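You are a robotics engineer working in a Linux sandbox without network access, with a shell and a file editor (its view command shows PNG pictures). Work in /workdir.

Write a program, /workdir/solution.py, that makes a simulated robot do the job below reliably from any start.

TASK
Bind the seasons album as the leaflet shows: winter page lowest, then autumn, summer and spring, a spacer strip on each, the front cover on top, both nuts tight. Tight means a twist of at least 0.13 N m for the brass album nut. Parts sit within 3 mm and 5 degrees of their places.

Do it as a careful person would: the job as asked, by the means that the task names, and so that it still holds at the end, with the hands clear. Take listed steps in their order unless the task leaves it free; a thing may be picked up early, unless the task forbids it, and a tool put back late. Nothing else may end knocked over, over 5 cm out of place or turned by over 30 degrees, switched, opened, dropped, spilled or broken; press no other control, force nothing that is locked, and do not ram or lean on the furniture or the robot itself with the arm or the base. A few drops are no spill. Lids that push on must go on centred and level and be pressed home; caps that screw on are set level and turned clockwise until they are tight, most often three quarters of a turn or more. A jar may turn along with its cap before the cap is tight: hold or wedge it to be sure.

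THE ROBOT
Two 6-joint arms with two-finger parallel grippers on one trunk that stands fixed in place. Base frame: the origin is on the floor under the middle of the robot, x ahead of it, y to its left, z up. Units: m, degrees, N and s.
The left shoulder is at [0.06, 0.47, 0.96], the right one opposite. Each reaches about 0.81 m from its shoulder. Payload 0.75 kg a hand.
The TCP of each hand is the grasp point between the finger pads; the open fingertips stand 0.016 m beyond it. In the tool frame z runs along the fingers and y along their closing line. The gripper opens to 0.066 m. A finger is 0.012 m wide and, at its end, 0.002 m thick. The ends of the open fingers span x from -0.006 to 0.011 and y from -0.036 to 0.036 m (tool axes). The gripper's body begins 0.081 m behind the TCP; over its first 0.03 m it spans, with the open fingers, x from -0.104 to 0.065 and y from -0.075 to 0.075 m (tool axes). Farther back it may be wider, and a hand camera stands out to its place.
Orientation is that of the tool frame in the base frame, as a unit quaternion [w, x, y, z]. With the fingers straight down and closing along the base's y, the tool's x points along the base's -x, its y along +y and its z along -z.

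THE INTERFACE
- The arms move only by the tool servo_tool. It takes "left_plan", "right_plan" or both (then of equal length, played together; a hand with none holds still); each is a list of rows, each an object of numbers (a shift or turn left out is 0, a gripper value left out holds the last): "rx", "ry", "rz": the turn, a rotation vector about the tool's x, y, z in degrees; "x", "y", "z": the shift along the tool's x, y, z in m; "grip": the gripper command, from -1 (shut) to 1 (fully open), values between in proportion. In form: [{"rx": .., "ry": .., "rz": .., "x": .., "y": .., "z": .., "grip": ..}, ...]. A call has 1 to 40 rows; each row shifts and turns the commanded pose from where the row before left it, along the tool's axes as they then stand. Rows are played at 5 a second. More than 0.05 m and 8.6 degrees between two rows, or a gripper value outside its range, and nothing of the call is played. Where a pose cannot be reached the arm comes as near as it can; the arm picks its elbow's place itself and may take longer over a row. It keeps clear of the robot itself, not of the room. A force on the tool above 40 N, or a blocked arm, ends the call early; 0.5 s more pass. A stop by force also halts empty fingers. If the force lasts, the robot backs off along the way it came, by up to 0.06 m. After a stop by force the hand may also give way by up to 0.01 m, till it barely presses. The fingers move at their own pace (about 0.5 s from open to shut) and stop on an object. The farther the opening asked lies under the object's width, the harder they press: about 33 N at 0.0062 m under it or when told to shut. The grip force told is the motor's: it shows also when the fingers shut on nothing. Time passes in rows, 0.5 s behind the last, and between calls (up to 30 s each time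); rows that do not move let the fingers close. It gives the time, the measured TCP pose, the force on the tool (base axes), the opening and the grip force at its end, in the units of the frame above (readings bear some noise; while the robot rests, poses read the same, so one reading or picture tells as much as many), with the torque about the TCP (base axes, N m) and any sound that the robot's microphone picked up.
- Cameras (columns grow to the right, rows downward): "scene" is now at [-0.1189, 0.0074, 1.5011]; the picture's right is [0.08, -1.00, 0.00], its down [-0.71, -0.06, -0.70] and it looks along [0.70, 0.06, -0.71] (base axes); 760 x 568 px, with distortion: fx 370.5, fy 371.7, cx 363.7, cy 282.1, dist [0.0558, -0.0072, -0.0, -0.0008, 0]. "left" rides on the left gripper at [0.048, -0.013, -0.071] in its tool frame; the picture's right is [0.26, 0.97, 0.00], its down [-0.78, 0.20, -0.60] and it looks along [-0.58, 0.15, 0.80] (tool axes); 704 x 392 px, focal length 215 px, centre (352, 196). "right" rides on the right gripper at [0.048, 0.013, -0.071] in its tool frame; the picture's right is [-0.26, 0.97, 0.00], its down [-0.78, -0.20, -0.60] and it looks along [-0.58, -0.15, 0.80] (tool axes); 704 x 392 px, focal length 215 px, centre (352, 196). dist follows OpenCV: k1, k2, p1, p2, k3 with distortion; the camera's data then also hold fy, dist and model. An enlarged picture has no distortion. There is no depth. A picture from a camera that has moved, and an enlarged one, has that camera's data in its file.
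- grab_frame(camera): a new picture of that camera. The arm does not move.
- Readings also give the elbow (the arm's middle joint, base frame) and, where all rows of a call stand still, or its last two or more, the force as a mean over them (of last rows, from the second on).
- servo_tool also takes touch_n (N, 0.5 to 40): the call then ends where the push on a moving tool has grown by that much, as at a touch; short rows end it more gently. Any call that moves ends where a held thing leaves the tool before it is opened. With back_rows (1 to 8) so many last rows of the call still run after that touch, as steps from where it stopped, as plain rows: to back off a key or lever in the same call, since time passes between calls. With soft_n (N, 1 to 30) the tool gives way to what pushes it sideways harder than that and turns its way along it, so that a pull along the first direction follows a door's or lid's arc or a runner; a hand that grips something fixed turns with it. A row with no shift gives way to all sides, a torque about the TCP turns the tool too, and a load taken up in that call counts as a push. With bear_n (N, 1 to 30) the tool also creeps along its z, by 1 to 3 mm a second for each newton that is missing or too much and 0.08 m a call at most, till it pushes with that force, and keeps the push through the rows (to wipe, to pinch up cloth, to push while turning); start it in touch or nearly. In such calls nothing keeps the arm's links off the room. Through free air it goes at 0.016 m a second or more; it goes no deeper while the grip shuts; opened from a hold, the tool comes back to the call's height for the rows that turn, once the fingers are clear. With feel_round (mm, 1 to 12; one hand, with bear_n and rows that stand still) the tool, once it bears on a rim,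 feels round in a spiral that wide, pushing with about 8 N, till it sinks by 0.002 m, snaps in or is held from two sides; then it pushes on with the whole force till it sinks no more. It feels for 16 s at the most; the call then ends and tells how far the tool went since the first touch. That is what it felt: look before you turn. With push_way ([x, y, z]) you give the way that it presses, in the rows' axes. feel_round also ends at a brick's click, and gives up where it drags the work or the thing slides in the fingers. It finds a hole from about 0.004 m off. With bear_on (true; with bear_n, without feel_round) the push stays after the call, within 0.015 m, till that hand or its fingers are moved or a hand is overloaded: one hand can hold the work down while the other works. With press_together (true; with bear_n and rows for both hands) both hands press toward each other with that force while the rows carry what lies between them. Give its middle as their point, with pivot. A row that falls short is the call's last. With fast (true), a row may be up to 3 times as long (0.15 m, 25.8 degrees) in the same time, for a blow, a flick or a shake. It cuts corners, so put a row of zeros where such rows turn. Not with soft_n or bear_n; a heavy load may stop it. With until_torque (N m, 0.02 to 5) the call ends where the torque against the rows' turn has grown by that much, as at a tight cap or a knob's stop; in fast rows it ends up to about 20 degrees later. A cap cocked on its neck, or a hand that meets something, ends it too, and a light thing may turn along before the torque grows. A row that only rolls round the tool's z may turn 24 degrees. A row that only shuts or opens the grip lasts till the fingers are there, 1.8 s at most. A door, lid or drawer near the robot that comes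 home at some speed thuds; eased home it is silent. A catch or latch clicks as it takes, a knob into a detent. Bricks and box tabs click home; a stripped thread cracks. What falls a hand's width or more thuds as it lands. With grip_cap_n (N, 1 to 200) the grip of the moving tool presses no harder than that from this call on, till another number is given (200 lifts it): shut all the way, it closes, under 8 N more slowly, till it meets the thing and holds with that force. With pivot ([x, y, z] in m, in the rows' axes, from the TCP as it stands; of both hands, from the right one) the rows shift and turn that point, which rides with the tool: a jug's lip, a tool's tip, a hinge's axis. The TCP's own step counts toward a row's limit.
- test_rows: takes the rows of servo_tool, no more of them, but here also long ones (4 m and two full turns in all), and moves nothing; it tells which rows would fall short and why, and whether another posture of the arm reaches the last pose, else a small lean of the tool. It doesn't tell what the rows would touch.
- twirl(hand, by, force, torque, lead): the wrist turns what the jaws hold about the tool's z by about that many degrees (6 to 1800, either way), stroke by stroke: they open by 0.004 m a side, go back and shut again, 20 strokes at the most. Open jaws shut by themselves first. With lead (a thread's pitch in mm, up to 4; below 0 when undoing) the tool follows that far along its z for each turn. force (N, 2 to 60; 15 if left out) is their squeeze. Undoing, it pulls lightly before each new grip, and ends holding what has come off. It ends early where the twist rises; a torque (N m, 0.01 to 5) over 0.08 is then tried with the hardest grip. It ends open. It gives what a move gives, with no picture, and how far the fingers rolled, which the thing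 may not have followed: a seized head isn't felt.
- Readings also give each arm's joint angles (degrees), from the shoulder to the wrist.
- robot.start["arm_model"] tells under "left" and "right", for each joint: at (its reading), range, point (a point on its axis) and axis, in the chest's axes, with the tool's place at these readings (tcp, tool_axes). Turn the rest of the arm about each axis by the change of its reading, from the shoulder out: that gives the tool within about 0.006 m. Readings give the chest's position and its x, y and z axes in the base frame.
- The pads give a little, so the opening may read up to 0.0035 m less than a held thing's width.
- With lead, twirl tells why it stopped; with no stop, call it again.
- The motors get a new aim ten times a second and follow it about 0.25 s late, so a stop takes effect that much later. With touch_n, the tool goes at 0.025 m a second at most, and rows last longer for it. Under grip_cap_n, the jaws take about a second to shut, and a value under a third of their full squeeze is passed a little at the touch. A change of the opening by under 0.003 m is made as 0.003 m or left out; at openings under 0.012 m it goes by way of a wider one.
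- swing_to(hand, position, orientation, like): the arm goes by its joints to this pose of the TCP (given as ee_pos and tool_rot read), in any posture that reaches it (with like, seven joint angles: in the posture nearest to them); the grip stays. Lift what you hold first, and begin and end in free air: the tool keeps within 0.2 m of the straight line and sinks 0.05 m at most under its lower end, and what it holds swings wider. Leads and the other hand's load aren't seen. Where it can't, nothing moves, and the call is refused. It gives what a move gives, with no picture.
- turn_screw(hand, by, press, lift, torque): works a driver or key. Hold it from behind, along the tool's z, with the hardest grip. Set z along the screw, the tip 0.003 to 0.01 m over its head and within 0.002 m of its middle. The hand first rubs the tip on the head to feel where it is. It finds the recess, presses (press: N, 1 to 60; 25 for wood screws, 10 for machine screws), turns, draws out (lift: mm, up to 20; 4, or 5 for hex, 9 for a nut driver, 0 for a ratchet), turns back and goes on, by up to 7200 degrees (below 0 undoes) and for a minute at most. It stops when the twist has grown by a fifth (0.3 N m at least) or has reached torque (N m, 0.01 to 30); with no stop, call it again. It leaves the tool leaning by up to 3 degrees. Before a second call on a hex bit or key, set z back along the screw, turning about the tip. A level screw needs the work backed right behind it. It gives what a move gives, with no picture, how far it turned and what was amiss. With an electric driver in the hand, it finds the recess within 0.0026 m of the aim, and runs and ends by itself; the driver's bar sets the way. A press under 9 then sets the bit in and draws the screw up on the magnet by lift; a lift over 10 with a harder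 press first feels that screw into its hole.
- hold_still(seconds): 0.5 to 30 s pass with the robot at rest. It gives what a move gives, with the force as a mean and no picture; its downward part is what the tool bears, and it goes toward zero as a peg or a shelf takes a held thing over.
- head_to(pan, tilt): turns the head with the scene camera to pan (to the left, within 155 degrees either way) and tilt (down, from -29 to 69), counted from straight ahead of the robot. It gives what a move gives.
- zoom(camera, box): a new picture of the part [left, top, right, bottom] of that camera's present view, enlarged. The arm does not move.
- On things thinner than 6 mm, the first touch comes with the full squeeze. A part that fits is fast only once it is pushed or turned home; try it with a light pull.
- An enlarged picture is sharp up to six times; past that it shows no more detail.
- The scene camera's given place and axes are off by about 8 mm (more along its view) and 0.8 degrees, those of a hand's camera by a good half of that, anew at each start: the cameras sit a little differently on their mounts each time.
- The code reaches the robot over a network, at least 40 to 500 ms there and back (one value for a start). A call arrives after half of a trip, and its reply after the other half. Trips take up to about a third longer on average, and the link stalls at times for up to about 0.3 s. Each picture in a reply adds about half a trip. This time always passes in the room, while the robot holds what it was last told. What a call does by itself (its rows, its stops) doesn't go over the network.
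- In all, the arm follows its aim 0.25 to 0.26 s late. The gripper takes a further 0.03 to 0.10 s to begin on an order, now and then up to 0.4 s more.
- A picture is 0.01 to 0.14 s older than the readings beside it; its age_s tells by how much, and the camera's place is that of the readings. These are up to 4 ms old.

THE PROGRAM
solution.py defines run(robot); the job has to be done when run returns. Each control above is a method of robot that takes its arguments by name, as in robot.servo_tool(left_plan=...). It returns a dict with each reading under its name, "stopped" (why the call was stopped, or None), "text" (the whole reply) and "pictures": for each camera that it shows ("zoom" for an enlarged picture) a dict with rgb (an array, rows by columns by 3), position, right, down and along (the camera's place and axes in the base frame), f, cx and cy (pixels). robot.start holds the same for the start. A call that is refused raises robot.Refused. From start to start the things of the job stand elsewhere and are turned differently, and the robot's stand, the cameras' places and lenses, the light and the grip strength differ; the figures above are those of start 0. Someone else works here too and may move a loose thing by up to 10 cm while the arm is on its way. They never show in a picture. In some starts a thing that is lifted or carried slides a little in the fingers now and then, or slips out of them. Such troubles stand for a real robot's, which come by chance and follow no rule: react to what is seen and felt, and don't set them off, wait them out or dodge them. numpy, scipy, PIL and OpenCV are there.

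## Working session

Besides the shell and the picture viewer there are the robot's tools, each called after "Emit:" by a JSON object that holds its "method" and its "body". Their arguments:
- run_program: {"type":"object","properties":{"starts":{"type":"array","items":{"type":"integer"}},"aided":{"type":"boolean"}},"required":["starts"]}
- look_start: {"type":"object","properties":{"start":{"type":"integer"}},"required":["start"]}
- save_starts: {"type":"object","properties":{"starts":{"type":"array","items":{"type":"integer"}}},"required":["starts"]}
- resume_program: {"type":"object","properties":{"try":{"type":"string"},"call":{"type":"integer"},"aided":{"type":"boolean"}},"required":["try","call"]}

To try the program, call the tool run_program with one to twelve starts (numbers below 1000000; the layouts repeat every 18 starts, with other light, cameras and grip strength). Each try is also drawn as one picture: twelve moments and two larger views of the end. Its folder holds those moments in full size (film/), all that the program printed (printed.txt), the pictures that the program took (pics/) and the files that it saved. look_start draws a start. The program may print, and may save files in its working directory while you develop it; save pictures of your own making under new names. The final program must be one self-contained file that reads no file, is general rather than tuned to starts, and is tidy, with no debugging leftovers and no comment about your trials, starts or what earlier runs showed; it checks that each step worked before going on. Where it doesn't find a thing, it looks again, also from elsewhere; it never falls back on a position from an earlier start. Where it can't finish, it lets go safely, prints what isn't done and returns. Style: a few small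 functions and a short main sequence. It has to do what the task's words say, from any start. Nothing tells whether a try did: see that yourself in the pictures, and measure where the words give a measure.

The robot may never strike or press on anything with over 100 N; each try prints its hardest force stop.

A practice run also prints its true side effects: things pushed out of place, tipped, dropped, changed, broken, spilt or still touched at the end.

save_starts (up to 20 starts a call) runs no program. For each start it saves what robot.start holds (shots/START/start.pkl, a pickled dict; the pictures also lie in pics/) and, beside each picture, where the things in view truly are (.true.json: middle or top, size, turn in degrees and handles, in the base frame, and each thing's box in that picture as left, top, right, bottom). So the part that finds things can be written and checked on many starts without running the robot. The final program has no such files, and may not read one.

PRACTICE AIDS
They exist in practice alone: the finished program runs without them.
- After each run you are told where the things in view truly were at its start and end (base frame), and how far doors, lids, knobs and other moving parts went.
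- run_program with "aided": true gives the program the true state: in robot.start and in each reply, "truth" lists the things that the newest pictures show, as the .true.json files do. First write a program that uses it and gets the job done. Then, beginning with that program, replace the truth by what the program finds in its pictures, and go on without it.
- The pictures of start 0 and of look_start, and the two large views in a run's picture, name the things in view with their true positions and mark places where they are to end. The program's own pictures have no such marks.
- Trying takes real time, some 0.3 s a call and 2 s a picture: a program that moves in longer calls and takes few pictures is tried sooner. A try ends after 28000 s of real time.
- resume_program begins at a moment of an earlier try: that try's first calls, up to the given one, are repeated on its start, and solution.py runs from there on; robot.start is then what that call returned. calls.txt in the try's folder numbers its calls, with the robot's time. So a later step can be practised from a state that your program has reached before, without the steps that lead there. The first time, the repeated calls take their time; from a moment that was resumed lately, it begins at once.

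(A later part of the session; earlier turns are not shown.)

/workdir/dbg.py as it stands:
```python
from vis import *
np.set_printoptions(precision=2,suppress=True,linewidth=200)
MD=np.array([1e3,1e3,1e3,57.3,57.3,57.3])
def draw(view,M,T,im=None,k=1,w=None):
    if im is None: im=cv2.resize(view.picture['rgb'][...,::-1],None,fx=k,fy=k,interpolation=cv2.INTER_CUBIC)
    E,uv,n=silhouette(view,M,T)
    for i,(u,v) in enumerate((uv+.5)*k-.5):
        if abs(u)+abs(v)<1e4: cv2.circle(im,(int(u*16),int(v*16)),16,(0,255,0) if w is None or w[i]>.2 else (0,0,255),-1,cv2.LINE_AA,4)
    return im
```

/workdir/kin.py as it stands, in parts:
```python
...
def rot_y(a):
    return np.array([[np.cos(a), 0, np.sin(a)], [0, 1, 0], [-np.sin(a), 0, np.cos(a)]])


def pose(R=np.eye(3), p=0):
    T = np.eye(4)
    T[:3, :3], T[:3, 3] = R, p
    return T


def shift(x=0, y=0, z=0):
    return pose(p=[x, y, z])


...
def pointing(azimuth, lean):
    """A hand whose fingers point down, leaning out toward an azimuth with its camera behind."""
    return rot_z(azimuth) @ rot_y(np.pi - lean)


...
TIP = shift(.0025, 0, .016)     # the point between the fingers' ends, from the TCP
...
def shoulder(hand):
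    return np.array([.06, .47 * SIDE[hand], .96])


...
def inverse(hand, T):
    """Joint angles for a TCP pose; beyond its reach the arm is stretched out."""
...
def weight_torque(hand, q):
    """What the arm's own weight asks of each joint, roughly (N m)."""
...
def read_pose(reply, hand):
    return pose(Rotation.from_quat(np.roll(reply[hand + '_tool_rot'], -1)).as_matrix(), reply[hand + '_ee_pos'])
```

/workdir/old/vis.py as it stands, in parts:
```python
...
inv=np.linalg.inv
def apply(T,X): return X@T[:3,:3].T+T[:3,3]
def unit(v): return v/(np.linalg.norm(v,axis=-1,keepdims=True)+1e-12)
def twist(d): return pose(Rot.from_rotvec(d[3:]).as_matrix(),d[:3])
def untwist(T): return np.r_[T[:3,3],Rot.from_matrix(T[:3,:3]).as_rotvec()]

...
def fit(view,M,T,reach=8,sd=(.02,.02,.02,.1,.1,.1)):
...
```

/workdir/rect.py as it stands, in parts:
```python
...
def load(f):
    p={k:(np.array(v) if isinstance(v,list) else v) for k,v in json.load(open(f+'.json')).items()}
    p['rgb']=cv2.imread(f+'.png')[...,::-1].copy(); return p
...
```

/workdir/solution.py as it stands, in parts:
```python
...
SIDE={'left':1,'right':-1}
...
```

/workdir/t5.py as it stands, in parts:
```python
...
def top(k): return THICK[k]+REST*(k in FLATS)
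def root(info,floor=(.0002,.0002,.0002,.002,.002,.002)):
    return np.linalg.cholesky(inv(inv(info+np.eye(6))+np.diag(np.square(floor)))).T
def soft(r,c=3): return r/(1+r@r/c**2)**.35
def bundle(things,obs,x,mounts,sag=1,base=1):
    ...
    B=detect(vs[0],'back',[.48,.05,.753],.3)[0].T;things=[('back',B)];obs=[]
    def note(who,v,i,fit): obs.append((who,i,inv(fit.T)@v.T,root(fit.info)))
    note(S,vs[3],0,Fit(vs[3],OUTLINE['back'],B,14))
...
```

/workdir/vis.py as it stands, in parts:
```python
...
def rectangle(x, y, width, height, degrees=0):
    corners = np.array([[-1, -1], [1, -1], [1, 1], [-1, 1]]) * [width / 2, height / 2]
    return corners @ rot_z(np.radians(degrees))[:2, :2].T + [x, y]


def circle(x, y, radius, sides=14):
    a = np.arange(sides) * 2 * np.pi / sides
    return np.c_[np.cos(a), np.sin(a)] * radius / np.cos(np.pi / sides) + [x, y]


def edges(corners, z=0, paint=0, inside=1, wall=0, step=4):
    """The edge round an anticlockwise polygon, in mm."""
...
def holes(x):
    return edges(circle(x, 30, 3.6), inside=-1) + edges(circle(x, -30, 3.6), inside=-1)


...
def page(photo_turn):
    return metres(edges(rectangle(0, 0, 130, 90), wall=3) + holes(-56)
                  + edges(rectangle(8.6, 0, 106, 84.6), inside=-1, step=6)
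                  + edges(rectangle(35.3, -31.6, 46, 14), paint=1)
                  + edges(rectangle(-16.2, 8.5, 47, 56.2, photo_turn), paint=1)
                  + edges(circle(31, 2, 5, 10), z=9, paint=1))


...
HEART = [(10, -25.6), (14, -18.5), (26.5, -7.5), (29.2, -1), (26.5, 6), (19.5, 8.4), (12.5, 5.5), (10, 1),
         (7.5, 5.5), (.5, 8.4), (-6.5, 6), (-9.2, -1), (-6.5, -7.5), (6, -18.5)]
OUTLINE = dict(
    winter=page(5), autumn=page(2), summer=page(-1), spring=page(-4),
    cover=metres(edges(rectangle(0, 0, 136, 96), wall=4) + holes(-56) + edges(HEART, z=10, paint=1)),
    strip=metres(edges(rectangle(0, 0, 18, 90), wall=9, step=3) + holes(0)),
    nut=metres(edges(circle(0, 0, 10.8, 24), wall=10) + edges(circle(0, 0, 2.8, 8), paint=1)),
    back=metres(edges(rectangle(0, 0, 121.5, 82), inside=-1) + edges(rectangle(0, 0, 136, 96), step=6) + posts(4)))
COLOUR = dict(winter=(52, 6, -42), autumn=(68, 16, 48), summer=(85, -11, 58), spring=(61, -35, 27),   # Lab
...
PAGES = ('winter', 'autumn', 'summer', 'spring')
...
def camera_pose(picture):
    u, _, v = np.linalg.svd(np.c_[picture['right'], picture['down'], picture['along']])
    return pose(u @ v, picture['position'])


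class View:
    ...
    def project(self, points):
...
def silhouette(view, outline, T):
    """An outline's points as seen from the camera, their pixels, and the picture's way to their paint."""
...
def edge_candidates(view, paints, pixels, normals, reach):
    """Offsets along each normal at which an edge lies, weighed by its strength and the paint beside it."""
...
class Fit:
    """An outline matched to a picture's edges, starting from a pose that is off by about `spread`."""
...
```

View /workdir/v/a.png

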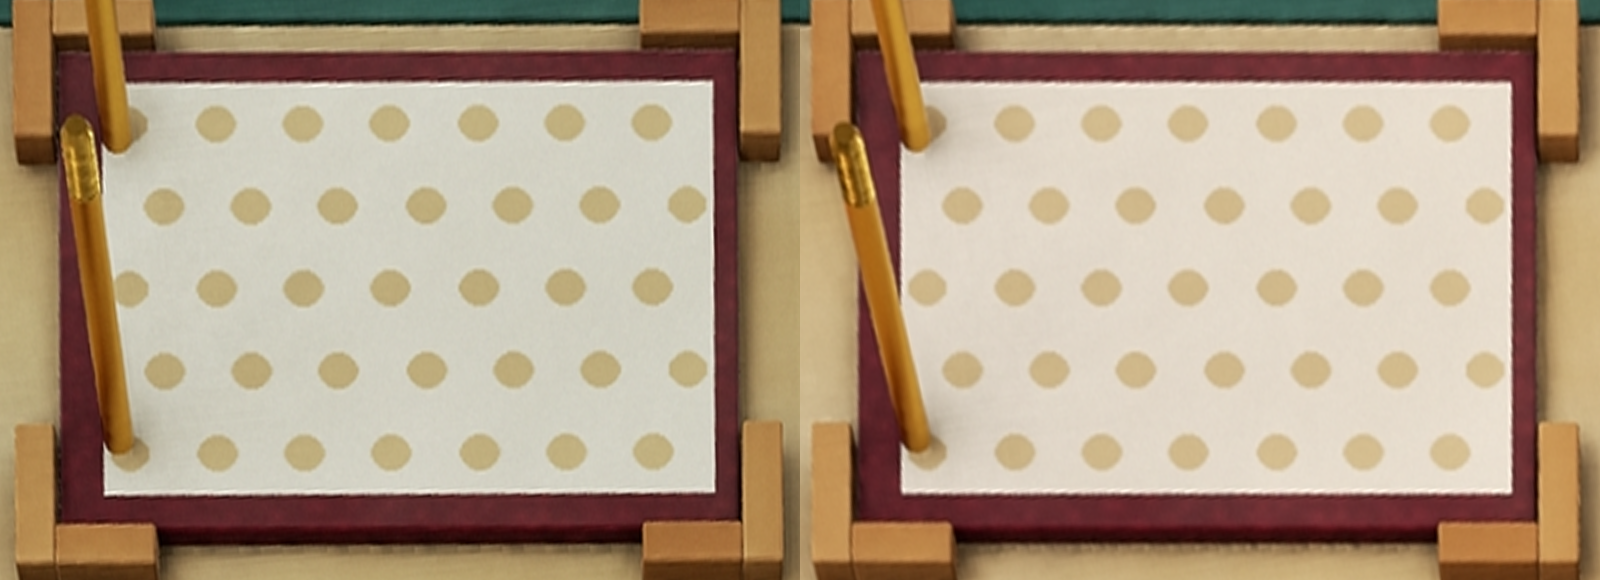

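```bash
cd /workdir && sed -i 's/rectangle(0, 0, 121.5, 82), inside=-1) + edges(rectangle(0, 0, 136, 96), step=6)/rectangle(1.8, 0, 122.4, 82.6), inside=-1) + edges(rectangle(0, 0, 136, 96), wall=4, step=6)/' vis.py && export OMP_NUM_THREADS=1 OPENBLAS_NUM_THREADS=1; python3 t5.py 0 > o0.txt & python3 t5.py 1 >o1.txt; wait; grep -hE '^   7|runs' o0.txt o1.txt; cat > t7.py <<'E'
import pickle,glob,collections
from dbg import *
acc=collections.defaultdict(list)
for f in sorted(glob.glob('runs/009_*/obs.pkl')):
    things,obs,x,mounts,views=pickle.load(open(f,'rb'))
    for who,v,r in views:
        for k,T in things:
            if norm((T-v.T)[:3,3])>.3: continue
            M=OUTLINE[k];F=Fit(v,M,T,4,(.002,)*3+(.01,)*3)
            if F.seen<.7 or F.match<.45: continue
            P,uv,n=silhouette(v,M,F.T);off,w,seen=edge_candidates(v,M[:,9],uv,n,3)
            i=w.argmax(1);o=off[np.arange(len(i)),i];ww=w.max(1)
            d=np.where(M[:,11:]==0,M[:,6:9],-unit(P-M[:,:3]))
            sc=((v.project(apply(F.T,P+1e-3*d))-uv)*n).sum(1)
            acc[k].append(np.where((ww>.2)&(sc>.6),o/sc,np.nan))
for k,a in acc.items():
    M=OUTLINE[k];a=np.array(a);print(k,len(a));g=collections.defaultdict(list)
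    for j,m in enumerate(M):
        if m[11]: key=('post',round(m[1]*1e3),np.sign(m[11]))
        else: key=(int(m[9]),round(m[2]*1e3),round(np.degrees(np.arctan2(m[7],m[6]))),round(m[:2]@m[6:8]*1e3,1))
        g[key].append(j)
    print('  ',*[f'{key[0]}:{key[2]}@{key[-1]}={np.nanmedian(a[:,j][:,:len(j)//2]):+.2f}/{np.nanmedian(a[:,j][:,len(j)//2:]):+.2f}' for key,j in g.items() if len(j)>2])
    for c in ([(-56,30),(-56,-30),(31,2)] if k in PAGES else [(-56,30),(-56,-30)] if k=='cover' else [(0,30),(0,-30)] if k=='strip' else []):
        j=norm(M[:,:2]*1e3-c,axis=1)<5.5;m=np.nanmedian(a[:,j],0)
        print('   ring',c,np.linalg.lstsq(np.c_[M[j,6:8],np.ones(j.sum())],m,rcond=None)[0],end='')
    print()
E
python3 t7.py 2>/dev/null
```

```text
runs/009_start0/log.pkl 10 36.782002059610946 747.2089218632466 [-0.   -0.13 -0.33 -0.03 -0.42  0.41] [615.76  35.84 751.26] 2.8654420375823975
   749.1528724672496 [608.52  53.6  753.12]
runs/009_start13/log.pkl 10 19.795717937386367 751.2431371920671 [-0.    0.06  0.15 -0.02  0.05 -0.03] [561.63 107.17 755.26] 2.6456212997436523
   748.9638211559783 [557.51  91.36 752.92]
runs/009_start2/log.pkl 10 11.061098405443296 751.8346081182405 [-0.02  0.07  0.25  0.19 -0.33  0.21] [458.35   3.26 755.91] 2.5247609615325928
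   747.798612142305 [452.44   4.33 751.85]
runs/009_start5/log.pkl 10 11.813049734583158 754.6656344313859 [-0.02  0.15  0.64  0.4  -0.29  0.17] [511.25 157.58 758.7 ] 2.663439989089966
   748.7952558043797 [502.   151.66 752.76]
runs/009_start10/log.pkl 10 11.808231734788727 740.2317245513476 [ 0.02 -0.32 -1.4  -0.17  0.62 -0.32] [413.54 -51.62 744.29] 2.728313684463501
   747.7211449282988 [408.59 -50.16 751.8 ]
runs/009_start15/log.pkl 10 43.03633974143712 753.2579470774514 [-0.02  0.13  0.44  0.09 -0.85  0.53] [515.29  -7.59 757.28] 2.8471148014068604
   750.0937711695196 [510.11   3.15 754.13]
runs/009_start4/log.pkl 10 14.093309201192218 754.3607500444527 [-0.02  0.18  0.56  0.39 -0.17  0.12] [558.04 -46.01 758.39] 2.556626796722412
   747.2953666263139 [557.62 -47.62 751.48]
runs/009_start7/log.pkl 10 11.962344595649789 751.621250896778 [-0.    0.07  0.23  0.12  0.07 -0.04] [461.16  51.29 755.65] 2.889070510864258
   746.533167654808 [453.06  51.48 750.6 ]
autumn 35
   0:90@-45.0=+0.40/+0.31 0:180@-65.0=+0.23/+0.17 0:-90@-45.0=-0.37/-0.15 0:0@-65.0=+0.20/+0.17 0:-90@42.3=+0.04/-2.45 0:0@61.6=-0.35/+0.40 0:90@42.3=-1.12/-0.67 0:-180@44.4=-0.64/-0.15 1:90@-38.6=-1.09/-1.09 1:180@-58.3=-1.04/-1.07 1:-90@24.6=-0.03/-0.08 1:0@12.3=+0.13/+0.11 1:92@-19.0=-0.66/-0.64 1:-178@-7.6=-0.44/-0.40 1:-88@-37.2=-0.12/-0.07 1:2@-39.4=-0.76/-0.60
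   ring (-56, 30) [-0.27 -0.43 -0.65]   ring (-56, -30) [-0.25 -0.25 -0.57]   ring (31, 2) [-0.26 -0.26 -0.36]
summer 16
   0:90@-45.0=+0.28/+0.20 0:180@-65.0=+0.11/-0.00 0:-90@-45.0=-0.43/-0.31 0:0@-65.0=-0.09/-0.02 0:-90@42.3=-0.61/-2.73 0:0@61.6=-2.09/-0.27 0:90@42.3=-0.80/-0.85 0:-180@44.4=-0.16/-0.15 1:90@-38.6=-0.78/-0.81 1:180@-58.3=-1.14/-1.09 1:-90@24.6=-0.11/-0.09 1:0@12.3=+0.28/+0.32 1:89@-19.9=-0.39/-0.34 1:179@-7.2=-0.33/-0.20 1:-91@-36.3=+0.16/+0.18 1:-1@-39.8=-0.18/-0.22
   ring (-56, 30) [-0.23 -0.05 -0.52]   ring (-56, -30) [-0.22 -0.29 -0.47]   ring (31, 2) [-0.22  0.04 -0.13]
winter 11
   0:90@-45.0=+0.15/+0.18 0:180@-65.0=+0.35/+0.21 0:-90@-45.0=-0.17/-0.14 0:0@-65.0=+0.18/+0.11 0:-90@42.3=-0.14/-0.23 0:0@61.6=+0.34/+0.29 0:90@42.3=-0.55/-4.04 0:-180@44.4=-0.05/+0.47 1:90@-38.6=-0.52/-0.49 1:180@-58.3=-0.95/-0.98 1:-90@24.6=+0.02/+0.04 1:0@12.3=+0.07/+0.09 1:95@-18.2=-0.44/-0.37 1:-175@-8.1=-0.05/-0.17 1:-85@-38.0=-0.32/-0.14 1:5@-38.9=-1.58/-0.91
   ring (-56, 30) [ 0.36 -0.38 -0.68]   ring (-56, -30) [ 0.52 -0.52 -0.71]   ring (31, 2) [-0.02 -0.17  0.18]
back 25
   0:-90@41.3=+0.23/+0.26 0:0@63.0=+0.18/+0.34 0:90@41.3=+0.20/+0.23 0:-180@59.4=+0.24/+0.15 0:90@-48.0=+0.48/+0.46 0:180@-68.0=+0.57/+0.53 0:-90@-48.0=+0.97/+0.98 0:0@-68.0=+0.30/+0.25 post:-1.0@-1.0=-0.08/-0.09 post:1.0@1.0=-0.05/-0.12 post:-1.0@-1.0=-0.30/-0.15 post:1.0@1.0=-0.19/-0.08

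strip 114
   0:90@-45.0=+0.05/+0.11 0:180@-9.0=+0.15/+0.18 0:-90@-45.0=+0.10/+0.16 0:0@-9.0=+0.13/+0.15
   ring (0, 30) [ 0.    0.15 -0.67]   ring (0, -30) [-0.02 -0.19 -0.67]
spring 18
   0:90@-45.0=+0.25/+0.20 0:180@-65.0=+0.41/+0.30 0:-90@-45.0=+0.03/+0.05 0:0@-65.0=+0.21/+0.14 0:-90@42.3=-0.14/-0.27 0:0@61.6=+0.36/+0.86 0:90@42.3=-0.04/-0.14 0:-180@44.4=-0.12/-0.05 1:90@-38.6=-0.56/-0.54 1:180@-58.3=-1.01/-1.09 1:-90@24.6=-0.05/-0.07 1:0@12.3=-0.00/-0.01 1:86@-20.8=-0.37/-0.42 1:176@-6.7=-0.44/-0.46 1:-94@-35.4=-0.25/-0.22 1:-4@-40.3=-0.43/-0.50
   ring (-56, 30) [-0.01  0.16 -0.47]   ring (-56, -30) [-0.28 -0.08 -0.31]   ring (31, 2) [-0.07  0.11 -0.01]
cover 13
   0:90@-48.0=+0.13/+0.13 0:180@-68.0=+0.01/+0.06 0:-90@-48.0=+0.04/+0.09 0:0@-68.0=+0.09/+0.11 1:131@-23.1=-1.45/-1.15 1:49@-9.9=-1.03/-1.42
   ring (-56, 30) [-0.48  0.11 -0.58]   ring (-56, -30) [-0.25 -0.12 -0.39]
```

```bash
cd /workdir && python3 - <<'E'
s=open('vis.py').read()
s=s.replace("""edges(rectangle(0, 0, 130, 90), wall=3) + holes(-56)
                  + edges(rectangle(8.6, 0, 106, 84.6), inside=-1, step=6)
                  + edges(rectangle(35.3, -31.6, 46, 14), paint=1)
                  + edges(rectangle(-16.2, 8.5, 47, 56.2, photo_turn), paint=1)""","""edges(rectangle(0, 0, 129.6, 89.8), wall=3) + holes(-56)
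                  + [[-44.3, y, 0, 0, 1, 0, -1, 0, 0, 0, 0, 0] for y in range(-40, 41, 5)]
                  + edges(rectangle(35.8, -32, 47, 14.7), paint=1)
                  + edges(rectangle(-16.3, 8.35, 47.9, 56.8, photo_turn), paint=1)""")
s=s.replace("circle(x, 30, 3.6), inside=-1) + edges(circle(x, -30, 3.6)","circle(x, 30, 3.3), inside=-1) + edges(circle(x, -30, 3.3)")
s=s.replace("edges(HEART, z=10, paint=1)","edges(HEART, z=10, paint=1, wall=10)").replace("rectangle(0, 0, 18, 90), wall=9","rectangle(0, 0, 17.8, 89.8), wall=9")
s=s.replace("rectangle(1.8, 0, 122.4, 82.6), inside=-1) + edges(rectangle(0, 0, 136, 96), wall=4, step=6)","rectangle(1.8, 0, 122.1, 82.3), inside=-1) + edges(rectangle(0, -.2, 135.4, 94.8), wall=4, step=6)")
open('vis.py','w').write(s)
s=open('t5.py').read()
s=s.replace("def root(info,floor=(.0002,.0002,.0002,.002,.002,.002)):\n    return np.linalg.cholesky(inv(inv(info+np.eye(6))+np.diag(np.square(floor)))).T","""def root(info,Z):
    ray=np.r_[Z[:3,3],0,0,0]*.003
    return np.linalg.cholesky(inv(inv(info+np.eye(6))+np.diag(np.square([.00015]*3+[.003,.003,.002]))+np.outer(ray,ray))).T""").replace("root(fit.info)","root(fit.info,inv(fit.T)@v.T)")
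open('t5.py','w').write(s)
E
export OMP_NUM_THREADS=1 OPENBLAS_NUM_THREADS=1; python3 t5.py 0 > o0.txt & python3 t5.py 1 >o1.txt; wait; grep -hE '^   7|next' o0.txt o1.txt | awk 'NR%3!=1' | paste - -; cat > t8.py <<'E'
import pickle,glob,sys
from t5 import *
mode=sys.argv[1];sag=float(sys.argv[2]);base=float(sys.argv[3]);A=[]
for f in sorted(glob.glob('runs/009_*/obs.pkl')):
    things,obs,x,mounts,views=pickle.load(open(f,'rb'))
    if mode=='cam':
        for who,v,r in views: who[1][:]=inverse(who[0],camera_pose(v.picture)@inv(TIP@mounts[who[0]]))
    o=[]
    for j in(3,4,9,10):
        who=views[j][0]
        x2,cam,th,c=bundle(things,[b for b in obs if b[0] is not who],x,mounts,sag,base)
        C=cam(x2,who);mine=[b for b in obs if b[0] is who]
        def res(d): return np.concatenate([soft(L@untwist(Z@inv(C@twist(d))@th[i][1])) for _,i,Z,L in mine])
        C2=C@twist(least_squares(res,np.zeros(6)).x)
        P=inv(mounts[who[0]])@shift(0,0,.0);e=((C2-C)@P)[:3,3]*1e3;pb=(C2@inv(C)@th[0][1]-th[0][1])[:3,3]*1e3;A.append(np.r_[e,pb,untwist(C2@inv(C))[3:]*57.3]);o.append(e)
    if len(sys.argv)>4:print(f,*o)
print(sys.argv[1:],np.sqrt(np.mean(np.square(A),0)),np.abs(A).max(0))
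E
(python3 t8.py tcp 1 1 v; python3 t8.py tcp 3 1) & (python3 t8.py cam 1 1; python3 t8.py tcp 1 3); wait
```

```text
  next 66 101.5869237097898 12.028958797454834	   750.065867911817 [607.74  53.51 754.  ]
  next 64 92.46039331327144 11.690699100494385	   750.0582164136088 [556.93  91.6  754.02]
  next 60 70.66903803694139 11.448444604873657	   748.1809710499996 [451.94   3.66 752.27]
  next 65 95.35464844548393 12.425154685974121	   749.8000581031865 [500.81 152.14 753.76]
  next 62 73.43432174098324 10.796915054321289	   748.1369933899779 [408.31 -50.94 752.24]
  next 65 120.33669451287744 11.272572755813599	   751.5528901469005 [508.03   3.03 755.57]
  next 70 104.50354809824209 12.793766498565674	   748.4620947462021 [557.28 -49.09 752.52]
  next 59 77.38543143818217 10.444969892501831	   746.9445835246564 [452.72  50.76 751.02]
runs/009_start0/obs.pkl [-0.06  0.02 -0.19] [ 0.51 -0.42  0.04] [ 0.01 -0.16 -0.41] [ 0.37  0.45 -0.12]
runs/009_start10/obs.pkl [-0.15 -0.02 -0.74] [ 0.27 -0.08  0.69] [0.59 0.21 0.75] [ 0.84  0.35 -0.05]
runs/009_start13/obs.pkl [-0.21 -0.13  0.02] [ 0.36  0.19 -0.03] [ 0.35  0.06 -0.51] [ 0.56  0.2  -0.07]
runs/009_start15/obs.pkl [0.95 0.27 0.78] [ 0.94 -0.3  -0.34] [-0.27 -0.18 -0.22] [ 0.3   0.01 -0.  ]
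runs/009_start2/obs.pkl [ 0.15 -0.13 -0.35] [ 0.47 -0.13  0.81] [0.13 0.32 0.2 ] [ 0.33 -0.27 -0.23]
runs/009_start4/obs.pkl [-0.45 -0.41 -0.84] [0.15 0.29 0.4 ] [ 0.21 -0.13 -0.06] [ 0.27  0.42 -0.29]
runs/009_start5/obs.pkl [-0.78  0.07 -0.12] [ 0.11 -0.81 -0.26] [ 0.48  0.34 -0.23] [-0.09  0.06 -0.7 ]
runs/009_start7/obs.pkl [-0.13 -0.09 -0.99] [ 0.28 -0.78  0.83] [ 0.33  0.16 -0.27] [0.53 0.22 0.09]
['tcp', '1', '1', 'v'] [0.44 0.31 0.47 0.39 0.35 0.45 0.14 0.27 0.09] [0.95 0.81 0.99 0.91 0.84 1.12 0.35 0.73 0.23]
['cam', '1', '1'] [0.48 0.32 0.38 0.35 0.24 0.31 0.11 0.27 0.08] [1.05 0.83 0.98 1.03 0.5  0.68 0.23 0.64 0.28]
['tcp', '3', '1'] [0.45 0.32 0.48 0.41 0.37 0.46 0.14 0.27 0.09] [0.97 0.8  0.99 0.92 1.01 1.22 0.38 0.73 0.22]
['tcp', '1', '3'] [0.45 0.31 0.47 0.4  0.35 0.45 0.14 0.27 0.09] [0.98 0.81 1.01 0.95 0.82 1.12 0.34 0.73 0.22]
```

```bash
cd /workdir && cat > t9.py <<'E'
import pickle,glob,json
from dbg import *
st=pickle.load(open('shots/0/start.pkl','rb'))
print([j['range'] for j in st['arm_model']['left']['joints']] if 'joints' in st['arm_model']['left'] else st['arm_model']['left'])
MOUNT={'left':[.048,-.013,-.071],'right':[.048,.013,-.071]}
def viewpose(h,P,rho,lean,d):
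    az=np.degrees(np.arctan2(P[1]-.47*SIDE[h],P[0]-.06))+rho*SIDE[h]
    while True:
        R=pointing(*np.radians([az,lean]));c=P-d*(R@rot_y(np.radians(-17))[:,2]);T=pose(R,c-R@MOUNT[h])
        T[2,3]=max(T[2,3],.875)
        if norm(T[:3,3]-.2*T[:3,2]-shoulder(h))<.57 or lean>55: return T
        lean+=2
B={0:(.606,.05),2:(.456,0),4:(.556,-.05),5:(.506,.15),10:(.406,-.05),13:(.556,.1),15:(.506,0),7:(.456,.05)}
D=[]
for s,b in B.items():
    L=pickle.load(open(f'runs/009_start{s}/log.pkl','rb'))
    for h in SIDE:
        R=[r for t,p,_,r in L if t==h];prev=inverse(h,pose(pointing(0,0),[.3,.5*SIDE[h],1.05]))
        for (dx,dy,rho,lean,d),r in zip([(-.05,.27,-50,0,.24),(-.05,.25,10,35,.24),(-.05,.17,50,10,.24),(0,.02,30,25,.24),(0,.0,0,20,.22),(-.05,.12,-30,15,.24)],R):
            u=inverse(h,viewpose(h,np.array([b[0]+dx,b[1]+dy*SIDE[h],.755]),rho,lean,d));q=inverse(h,read_pose(r,h))
            if u[4]>.5: D.append((u-q,u-prev,weight_torque(h,q),s))
            prev=u
E,V,W,S=map(np.array,zip(*D))
for j in range(6):
    m=abs(V[:,j])>.04;sg=np.sign(V[m,j]);A=np.c_[np.ones(m.sum()),W[m,j],sg,sg*abs(W[m,j])];y=np.degrees(E[m,j])
    c=np.linalg.lstsq(A,y,rcond=None)[0];print(j,m.sum(),'const,tau,band,band*tau',c.round(3).tolist(),'rms',np.std(y-A@c).round(3),'tau',W[m,j].min().round(2),W[m,j].max().round(2),[float((y-A@c)[S[m]==s].mean().round(2)) for s in B])
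E
python3 t9.py | cut -c1-900
```

```text
{'at': [40.95, 9.14, 0.01, 86.48, 0.0, 85.49, 40.76], 'range': [[-175.0, 175.0], [-104.0, 70.0], [0.0, 0.0], [2.0, 178.0], [-175.0, 175.0], [-105.0, 126.0], [-175.0, 175.0]], 'point': [[0.06, 0.47, -0.048], [0.06, 0.47, 0.0], [0.06, 0.47, 0.0], [0.1404, 0.4002, 0.2867], [0.2908, 0.2698, 0.2671], [0.3659, 0.2046, 0.2573], [0.3644, 0.2059, 0.1526]], 'axis': [[0.0, 0.0, -1.0], [0.6554, 0.7553, 0.0], [0.0, 0.0, 0.0], [0.6554, 0.7553, 0.0], [-0.7517, 0.6522, 0.098], [0.6554, 0.7553, 0.0], [0.0147, -0.0128, 0.9998]], 'slides': [False, False, False, False, False, False, False], 'tcp': [0.3631, 0.2071, 0.0576], 'tool_axes': [[-0.9999, 0.0024, 0.014], [0.0025, 0.9999, 0.0127], [-0.0139, 0.0128, -0.9998]]}
0 80 const,tau,band,band*tau [-0.003, 0.0, 0.124, 0.0] rms 0.128 tau 0.0 0.0 [0.04, -0.01, 0.01, -0.0, -0.02, 0.01, -0.01, -0.03]
1 76 const,tau,band,band*tau [-0.074, -0.171, 0.282, 0.064] rms 0.079 tau 3.92 7.95 [0.01, 0.02, -0.02, -0.02, -0.0, -0.01, -0.0, 0.03]
2 74 const,tau,band,band*tau [0.175, -0.248, 1.188, -0.264] rms 0.167 tau 2.7 3.33 [0.07, -0.05, 0.01, 0.0, -0.01, -0.03, 0.04, -0.02]
3 64 const,tau,band,band*tau [0.01, -0.628, 0.115, 0.116] rms 0.168 tau -0.18 0.23 [0.07, 0.08, -0.08, 0.03, 0.02, -0.06, -0.03, -0.03]
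4 71 const,tau,band,band*tau [0.067, -1.046, 0.094, -0.307] rms 0.168 tau 0.03 0.35 [-0.07, 0.01, -0.0, -0.06, -0.02, 0.06, 0.02, 0.07]
5 77 const,tau,band,band*tau [0.032, -30.5, 0.26, -1.214] rms 0.195 tau -0.0 0.0 [-0.06, -0.04, 0.13, -0.05, -0.0, 0.06, 0.04, -0.06]
```

```bash
cd /workdir && ls && cat mk.sh && cat kin.py
```

```text
__pycache__
an1.py
an2.py
an3.py
an4.py
body.py
cal1.pkl
cal3.pkl
cal8.pkl
dbg.py
kin.py
mk.sh
mont.py
o0.txt
o1.txt
old
pics
rect.py
runs
see.py
shots
solution.py
start0
t1.py
t2.py
t3.py
t4.py
t5.py
t6.py
t7.py
t8.py
t9.py
v
vis.py
#!/bin/bash
cat "$@" | grep -v '^from \(kin\|vis\|see\|arm\|plan\|cal\) import' > solution.py; python3 -m py_compile solution.py && wc -l solution.py
"""Binds the seasons album with two soft, loosely calibrated arms.

The scene camera maps the parts, and each arm is calibrated against that map through its own camera.
Every part is then picked, measured in the fingers, lined up over the posts and lowered.
Lengths are in metres and angles in radians, unless a name or comment says otherwise.
"""
import cv2
import numpy as np
from numpy.linalg import inv, norm
from scipy.optimize import least_squares
from scipy.spatial.transform import Rotation


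class Trouble(Exception):
    """A step that didn't work."""


# ---------------------------------------------------------------- poses

def rot_z(a):
    return np.array([[np.cos(a), -np.sin(a), 0], [np.sin(a), np.cos(a), 0], [0, 0, 1]])


def rot_y(a):
    return np.array([[np.cos(a), 0, np.sin(a)], [0, 1, 0], [-np.sin(a), 0, np.cos(a)]])


def pose(R=np.eye(3), p=0):
    T = np.eye(4)
    T[:3, :3], T[:3, 3] = R, p
    return T


def shift(x=0, y=0, z=0):
    return pose(p=[x, y, z])


def twist(d):
    return pose(cv2.Rodrigues(np.array(d[3:], float))[0], d[:3])


def untwist(T):
    return np.r_[T[:3, 3], Rotation.from_matrix(T[:3, :3]).as_rotvec()]


def apply(T, points):
    return points @ T[:3, :3].T + T[:3, 3]


def unit(v):
    return v / (norm(v, axis=-1, keepdims=True) + 1e-12)


def heading(T):
    return np.arctan2(T[1, 0], T[0, 0])


def levelled(T):
    return pose(rot_z(heading(T)), T[:3, 3])


def pointing(azimuth, lean):
    """A hand whose fingers point down, leaning out toward an azimuth with its camera behind."""
    return rot_z(azimuth) @ rot_y(np.pi - lean)


# ---------------------------------------------------------------- the arms' geometry

SIDE = {'left': 1, 'right': -1}
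LINKS = np.array([[0, 0, 0], [.05955, 0, .3], [0, 0, 0], [0, 0, .3], [0, 0, 0], [0, 0, .2]])
TIP = shift(.0025, 0, .016)     # the point between the fingers' ends, from the TCP
OPEN = .066


def shoulder(hand):
    return np.array([.06, .47 * SIDE[hand], .96])


def chain(hand, q):
    """The TCP's pose, and each joint's place and axis."""
    R, p, places, axes = np.eye(3), shoulder(hand), [], []
    for k, (angle, link) in enumerate(zip(q, LINKS)):
        bends = k in (1, 2, 4)
        places.append(p)
        axes.append(R[:, 1 if bends else 2])
        R = R @ (rot_y(angle) if bends else rot_z(angle))
        p = p + R @ link
    return pose(R, p), np.array(places), np.array(axes)


def forward(hand, q):
    return chain(hand, q)[0]


def inverse(hand, T):
    """Joint angles for a TCP pose; beyond its reach the arm is stretched out."""
    wrist = T[:3, 3] - LINKS[5, 2] * T[:3, 2] - shoulder(hand)
    upper, fore, crank = norm(LINKS[1]), LINKS[3, 2], np.arctan2(LINKS[1, 0], LINKS[1, 2])
    yaw = np.arctan2(wrist[1], wrist[0])
    bend = np.arccos(np.clip((wrist @ wrist - upper ** 2 - fore ** 2) / (2 * upper * fore), -1, 1))
    lift = np.arctan2(norm(wrist[:2]), wrist[2]) - np.arctan2(fore * np.sin(bend), upper + fore * np.cos(bend))
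    M = (rot_z(yaw) @ rot_y(lift + bend)).T @ T[:3, :3]
    return np.array([yaw, lift - crank, bend + crank, np.arctan2(M[1, 2], M[0, 2]),
                     np.arccos(np.clip(M[2, 2], -1, 1)), np.arctan2(M[2, 1], -M[2, 0])])


def weight_torque(hand, q):
    """What the arm's own weight asks of each joint, roughly (N m)."""
    T, places, axes = chain(hand, q)
    masses = np.array([.8, .7, .7]) * (np.array([1, 2, 5]) >= np.arange(6)[:, None])
    centres = np.array([places[1:3].mean(0), places[3:5].mean(0), apply(T, np.array([-.01, 0, -.12]))])
    moment = masses @ centres - masses.sum(1)[:, None] * places
    return 9.8 * (moment[:, 0] * axes[:, 1] - moment[:, 1] * axes[:, 0])


def true_tip(hand, q, errors):
    """Where the fingertips truly are, given the joints' offsets and sag and the shoulder's shift."""
    q = q + errors[:6] + errors[6:12] * weight_torque(hand, q)
    return shift(*errors[12:15]) @ forward(hand, q) @ TIP


def read_pose(reply, hand):
    return pose(Rotation.from_quat(np.roll(reply[hand + '_tool_rot'], -1)).as_matrix(), reply[hand + '_ee_pos'])
```

```bash
cd /workdir && cat vis.py
```

```text
from kin import *
# ---------------------------------------------------------------- the parts' outlines
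# An outline has a row for each bit of edge, in the part's frame (origin: the middle of its top face):
# place (0:3), tangent (3:6), the way to its paint (6:9), which paint (9), the depth of the side wall
# that shows below it (10) and, for the flanks of a round rod, the signed radius (11).

def rectangle(x, y, width, height, degrees=0):
    corners = np.array([[-1, -1], [1, -1], [1, 1], [-1, 1]]) * [width / 2, height / 2]
    return corners @ rot_z(np.radians(degrees))[:2, :2].T + [x, y]


def circle(x, y, radius, sides=14):
    a = np.arange(sides) * 2 * np.pi / sides
    return np.c_[np.cos(a), np.sin(a)] * radius / np.cos(np.pi / sides) + [x, y]


def edges(corners, z=0, paint=0, inside=1, wall=0, step=4):
    """The edge round an anticlockwise polygon, in mm."""
    rows = []
    for a, b in zip(np.array(corners), np.roll(corners, -1, 0)):
        count, (tx, ty) = max(1, round(norm(b - a) / step)), unit(b - a)
        rows += [[*(a + (b - a) * (k + .5) / count), z, tx, ty, 0, -ty * inside, tx * inside, 0, paint, wall, 0]
                 for k in range(count)]
    return rows


def holes(x):
    return edges(circle(x, 30, 3.3), inside=-1) + edges(circle(x, -30, 3.3), inside=-1)


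def posts(lowest):
    return [[-56, y, z, 0, 0, 1, 0, 0, 0, 1, 0, r] for y in (-30, 30) for z in range(lowest, 59, 2) for r in (-2.5, 2.5)]


def metres(rows):
    return np.array(rows, float) / [1000, 1000, 1000, 1, 1, 1, 1, 1, 1, 1, 1000, 1000]


def page(photo_turn):
    return metres(edges(rectangle(0, 0, 129.6, 89.8), wall=3) + holes(-56)
                  + [[-44.3, y, 0, 0, 1, 0, -1, 0, 0, 0, 0, 0] for y in range(-40, 41, 5)]
                  + edges(rectangle(35.8, -32, 47, 14.7), paint=1)
                  + edges(rectangle(-16.3, 8.35, 47.9, 56.8, photo_turn), paint=1)
                  + edges(circle(31, 2, 5, 10), z=9, paint=1))


def fingers(gap):
    """The fingers' silhouettes as the hand's camera sees them, from the point between their ends."""
    rows = []
    for s in (1, -1):
        for x, way, inward in ((.0053, [.21, s * .41, -1], [-1, 0, 0]), (-.0053, [-.29, s * .07, -1], [0, s, 0])):
            rows += [[*(t * np.array(way) + [x, s * gap / 2, 0]), *unit(np.array(way)), *inward, s + 1, 0, 0]
                     for t in np.linspace(.002, .024, 12)]
        rows += [[x, s * gap / 2, 0, 1, 0, 0, 0, s, 0, s + 1, 0, 0] for x in np.linspace(-.004, .004, 8)]
    return np.array(rows)


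HEART = [(10, -25.6), (14, -18.5), (26.5, -7.5), (29.2, -1), (26.5, 6), (19.5, 8.4), (12.5, 5.5), (10, 1),
         (7.5, 5.5), (.5, 8.4), (-6.5, 6), (-9.2, -1), (-6.5, -7.5), (6, -18.5)]
OUTLINE = dict(
    winter=page(5), autumn=page(2), summer=page(-1), spring=page(-4),
    cover=metres(edges(rectangle(0, 0, 136, 96), wall=4) + holes(-56) + edges(HEART, z=10, paint=1, wall=10)),
    strip=metres(edges(rectangle(0, 0, 17.8, 89.8), wall=9, step=3) + holes(0)),
    nut=metres(edges(circle(0, 0, 10.8, 24), wall=10) + edges(circle(0, 0, 2.8, 8), paint=1)),
    back=metres(edges(rectangle(1.8, 0, 122.1, 82.3), inside=-1) + edges(rectangle(0, -.2, 135.4, 94.8), wall=4, step=6) + posts(4)))
COLOUR = dict(winter=(52, 6, -42), autumn=(68, 16, 48), summer=(85, -11, 58), spring=(61, -35, 27),   # Lab
              cover=(27, 30, 11), strip=(50, 9, 28), nut=(30, 9, 28), back=(27, 30, 11))
THICK = dict(winter=.003, autumn=.003, summer=.003, spring=.003, cover=.004, strip=.009, nut=.010, back=.004)
PAGES = ('winter', 'autumn', 'summer', 'spring')
FLATS = PAGES + ('cover',)
REST = .008     # the bars that pages and cover are laid out on


# ---------------------------------------------------------------- seeing

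def camera_pose(picture):
    u, _, v = np.linalg.svd(np.c_[picture['right'], picture['down'], picture['along']])
    return pose(u @ v, picture['position'])


class View:
    """A picture, and the pose of the camera that took it."""

    def __init__(self, picture, T):
        self.picture, self.T = picture, T
        self.rgb = picture['rgb'].astype('f4') / 255
        self.lab = cv2.cvtColor(cv2.GaussianBlur(self.rgb, (0, 0), .8), cv2.COLOR_RGB2Lab)

    def project(self, points):
        p, local = self.picture, apply(inv(self.T), points)
        x = local[..., :2] / np.maximum(local[..., 2:], 1e-3)
        if 'dist' in p:
            k1, k2, p1, p2, k3 = p['dist']
            r = (x * x).sum(-1, keepdims=True)
            x = x * (1 + k1 * r + k2 * r ** 2 + k3 * r ** 3) + 2 * x * (x @ [p2, p1])[..., None] + r * [p2, p1]
        return x * [p['f'], p.get('fy', p['f'])] + [p['cx'] - .5, p['cy'] - .5]

    def at(self, pixels):
        return cv2.remap(self.lab, pixels.astype('f4'), None, cv2.INTER_LINEAR, borderValue=(np.nan,) * 3)

    def hide(self, points):
        """Blanks what lies behind these points' hull."""
        hull = cv2.convexHull(np.clip(self.project(points), -9000, 9000).astype('i4'))
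        self.lab[cv2.fillConvexPoly(np.zeros(self.lab.shape[:2], 'u1'), hull, 1) > 0] = np.nan


def silhouette(view, outline, T):
    """An outline's points as seen from the camera, their pixels, and the picture's way to their paint."""
    points, tangent, inward = outline[:, :3].copy(), outline[:, 3:6], outline[:, 6:9]
    to_eye = apply(inv(T), view.T[:3, 3]) - points
    points[:, 2] -= outline[:, 10] * ((to_eye * inward).sum(1) < 0)
    flank = np.cross(tangent, to_eye)
    flank = unit(flank) * outline[:, 11:]
    points += flank
    pixels, ahead, within = (view.project(apply(T, points + 1e-4 * d)) for d in (0, tangent, inward - unit(flank)))
    normals = unit(ahead - pixels)[:, ::-1] * [1, -1]
    return points, pixels, normals * np.sign(((within - pixels) * normals).sum(1))[:, None]


def edge_candidates(view, paints, pixels, normals, reach):
    """Offsets along each normal at which an edge lies, weighed by its strength and the paint beside it."""
    s = np.arange(-reach - 4, reach + 5)
    profile = view.at(pixels[:, None] + s[:, None] * normals[:, None]) * [.7, 1, 1]
    slope = norm(profile[:, 2:] - profile[:, :-2], axis=2)
    a, b, c = slope[:, 2:-4], slope[:, 3:-3], slope[:, 4:-2]
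    offsets = s[4:-4] + .5 * (a - c) / np.minimum(a - 2 * b + c, -1e-6)
    weights = ((b > a) & (b >= c)) * b * b / (b * b + 16)
    beside = profile[:, 7:-1] * [.6, 1, 1]
    seen = np.isfinite(beside[:, reach, 0] + b[:, reach])
    for paint in np.unique(paints[seen]):
        mine = paints == paint
        weights[mine] /= 1 + ((beside[mine] - np.median(beside[mine & seen, reach], 0)) ** 2).sum(2) / 200
    return np.nan_to_num(offsets), np.nan_to_num(weights), seen


class Fit:
    """An outline matched to a picture's edges, starting from a pose that is off by about `spread`."""

    def __init__(self, view, outline, start, reach=8, spread=(.01, .01, .01, .1, .1, .1)):
        T, prior = start, np.diag(1 / np.square(spread))
        for reach in (reach, max(4, reach // 2), 3):
            points, pixels, normals = silhouette(view, outline, T)
            offsets, weights, seen = edge_candidates(view, outline[:, 9], pixels, normals, reach)
            J = np.stack([((view.project(apply(T @ twist(1e-5 * e), points)) - pixels) * normals).sum(1) / 1e-5
                          for e in np.eye(6)], 1)
            step, gone = np.zeros(6), untwist(inv(start) @ T)
            for blur in np.geomspace(reach * .6, max(.7, reach * .2), 8):
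                pull = weights * np.exp(-.5 * ((offsets - (J @ step)[:, None]) / blur) ** 2)
                JW = J.T / (pull.sum(1) + .15) / max(blur, 1) ** 2
                self.info = JW * pull.sum(1) @ J
                step = np.linalg.solve(self.info + prior, JW @ (pull * offsets).sum(1) - prior @ gone)
            T = T @ twist(step)
        self.T, self.hits = T, pull.max(1)
        self.seen = seen.mean()
        self.match = self.hits.sum() / max(seen.sum(), .25 * len(seen))


def find_fingers(view):
    """The open fingers in a hand camera's view whose pose is given from their ends."""
    outline = fingers(OPEN)
    _, pixels, normals = silhouette(view, outline, pose())
    starts = [pose(p=view.T[:3, :3] @ d * .001) for d in np.mgrid[-16:17, -16:17, -15:16:5].reshape(3, -1).T]
    pixels = np.array([view.project(apply(T, outline[:, :3])) for T in starts])
    darker = np.nan_to_num(view.at(pixels - 2 * normals) - view.at(pixels + 2 * normals))[..., 0]
    start = starts[np.clip(darker, -20, 20).sum(1).argmax()]
    return Fit(view, outline, start, 4, (.004, .004, .004, .01, .01, .01))


def colour_guesses(view, kind, near, reach, count):
    """The likeliest flat poses of a part round a point, by its colour, with their scores."""
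    cell = .002
    steps = np.arange(-reach - .08, reach + .08, cell)
    grid = np.dstack([*np.meshgrid(steps, steps, indexing='ij'), np.zeros((len(steps),) * 2)]) + near
    white = np.percentile(view.rgb.reshape(-1, 3), 95, 0).astype('f4')
    lab = cv2.cvtColor(np.clip(view.rgb / white * .86, 0, 1), cv2.COLOR_RGB2Lab)
    off = cv2.remap(lab, view.project(grid).astype('f4'), None, cv2.INTER_LINEAR) - COLOUR[kind]
    hue, chroma = unit(np.array(COLOUR[kind][1:])), norm(COLOUR[kind][1:])
    off = off @ np.array([[1 / 14, 0, 0], [0, *hue / (.3 * chroma)], [0, -hue[1] / 8, hue[0] / 8]]).T
    alike = cv2.blur(np.exp(-.5 * (off ** 2).sum(2)).astype('f4'), (2, 2))
    rim = OUTLINE[kind] if kind == 'back' else OUTLINE[kind][OUTLINE[kind][:, 10] > 0]
    rim = rim[rim[:, 9] == 0]
    turns, scores = np.radians(np.arange(0, 1 if kind == 'nut' else 180, 5)), []
    for turn in turns:
        kernel = np.zeros((101, 101), 'f4')
        for depth in (.0035, -.005):
            i = np.round((rim[:, :3] + depth * rim[:, 6:9]) @ rot_z(turn).T / cell).astype(int) + 50
            np.add.at(kernel, (i[:, 0], i[:, 1]), np.sign(depth) / len(rim))
        scores.append(cv2.filter2D(alike, -1, kernel, borderType=cv2.BORDER_CONSTANT))
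    best, turn = np.max(scores, 0) * (abs(grid - near).max(2) < reach), turns[np.argmax(scores, 0)]
    for _ in range(count):
        i = np.unravel_index(best.argmax(), best.shape)
        yield best[i], pose(rot_z(turn[i]), grid[i])
        best[norm(grid - grid[i], axis=2) < .02] = 0


def detect(view, kind, near, reach, count=1):
    """Fits of the parts of a kind that lie round a point, the best first."""
    found = []
    for score, T in colour_guesses(view, kind, near, reach, count + 2):
        if score > .2 and all(norm((T - f.T)[:2, 3]) > .02 for _, f in found):
            fit = max((Fit(view, OUTLINE[kind], T @ pose(rot_z(a)), 8, (.01, .01, .01, .08, .08, .1))
                       for a in (0, np.pi)), key=lambda f: f.match)
            if score * fit.match > (.12 if kind == 'back' else .21):
                found.append((score * fit.match, fit))
    return [fit for _, fit in sorted(found, key=lambda f: -f[0])[:count]]
```

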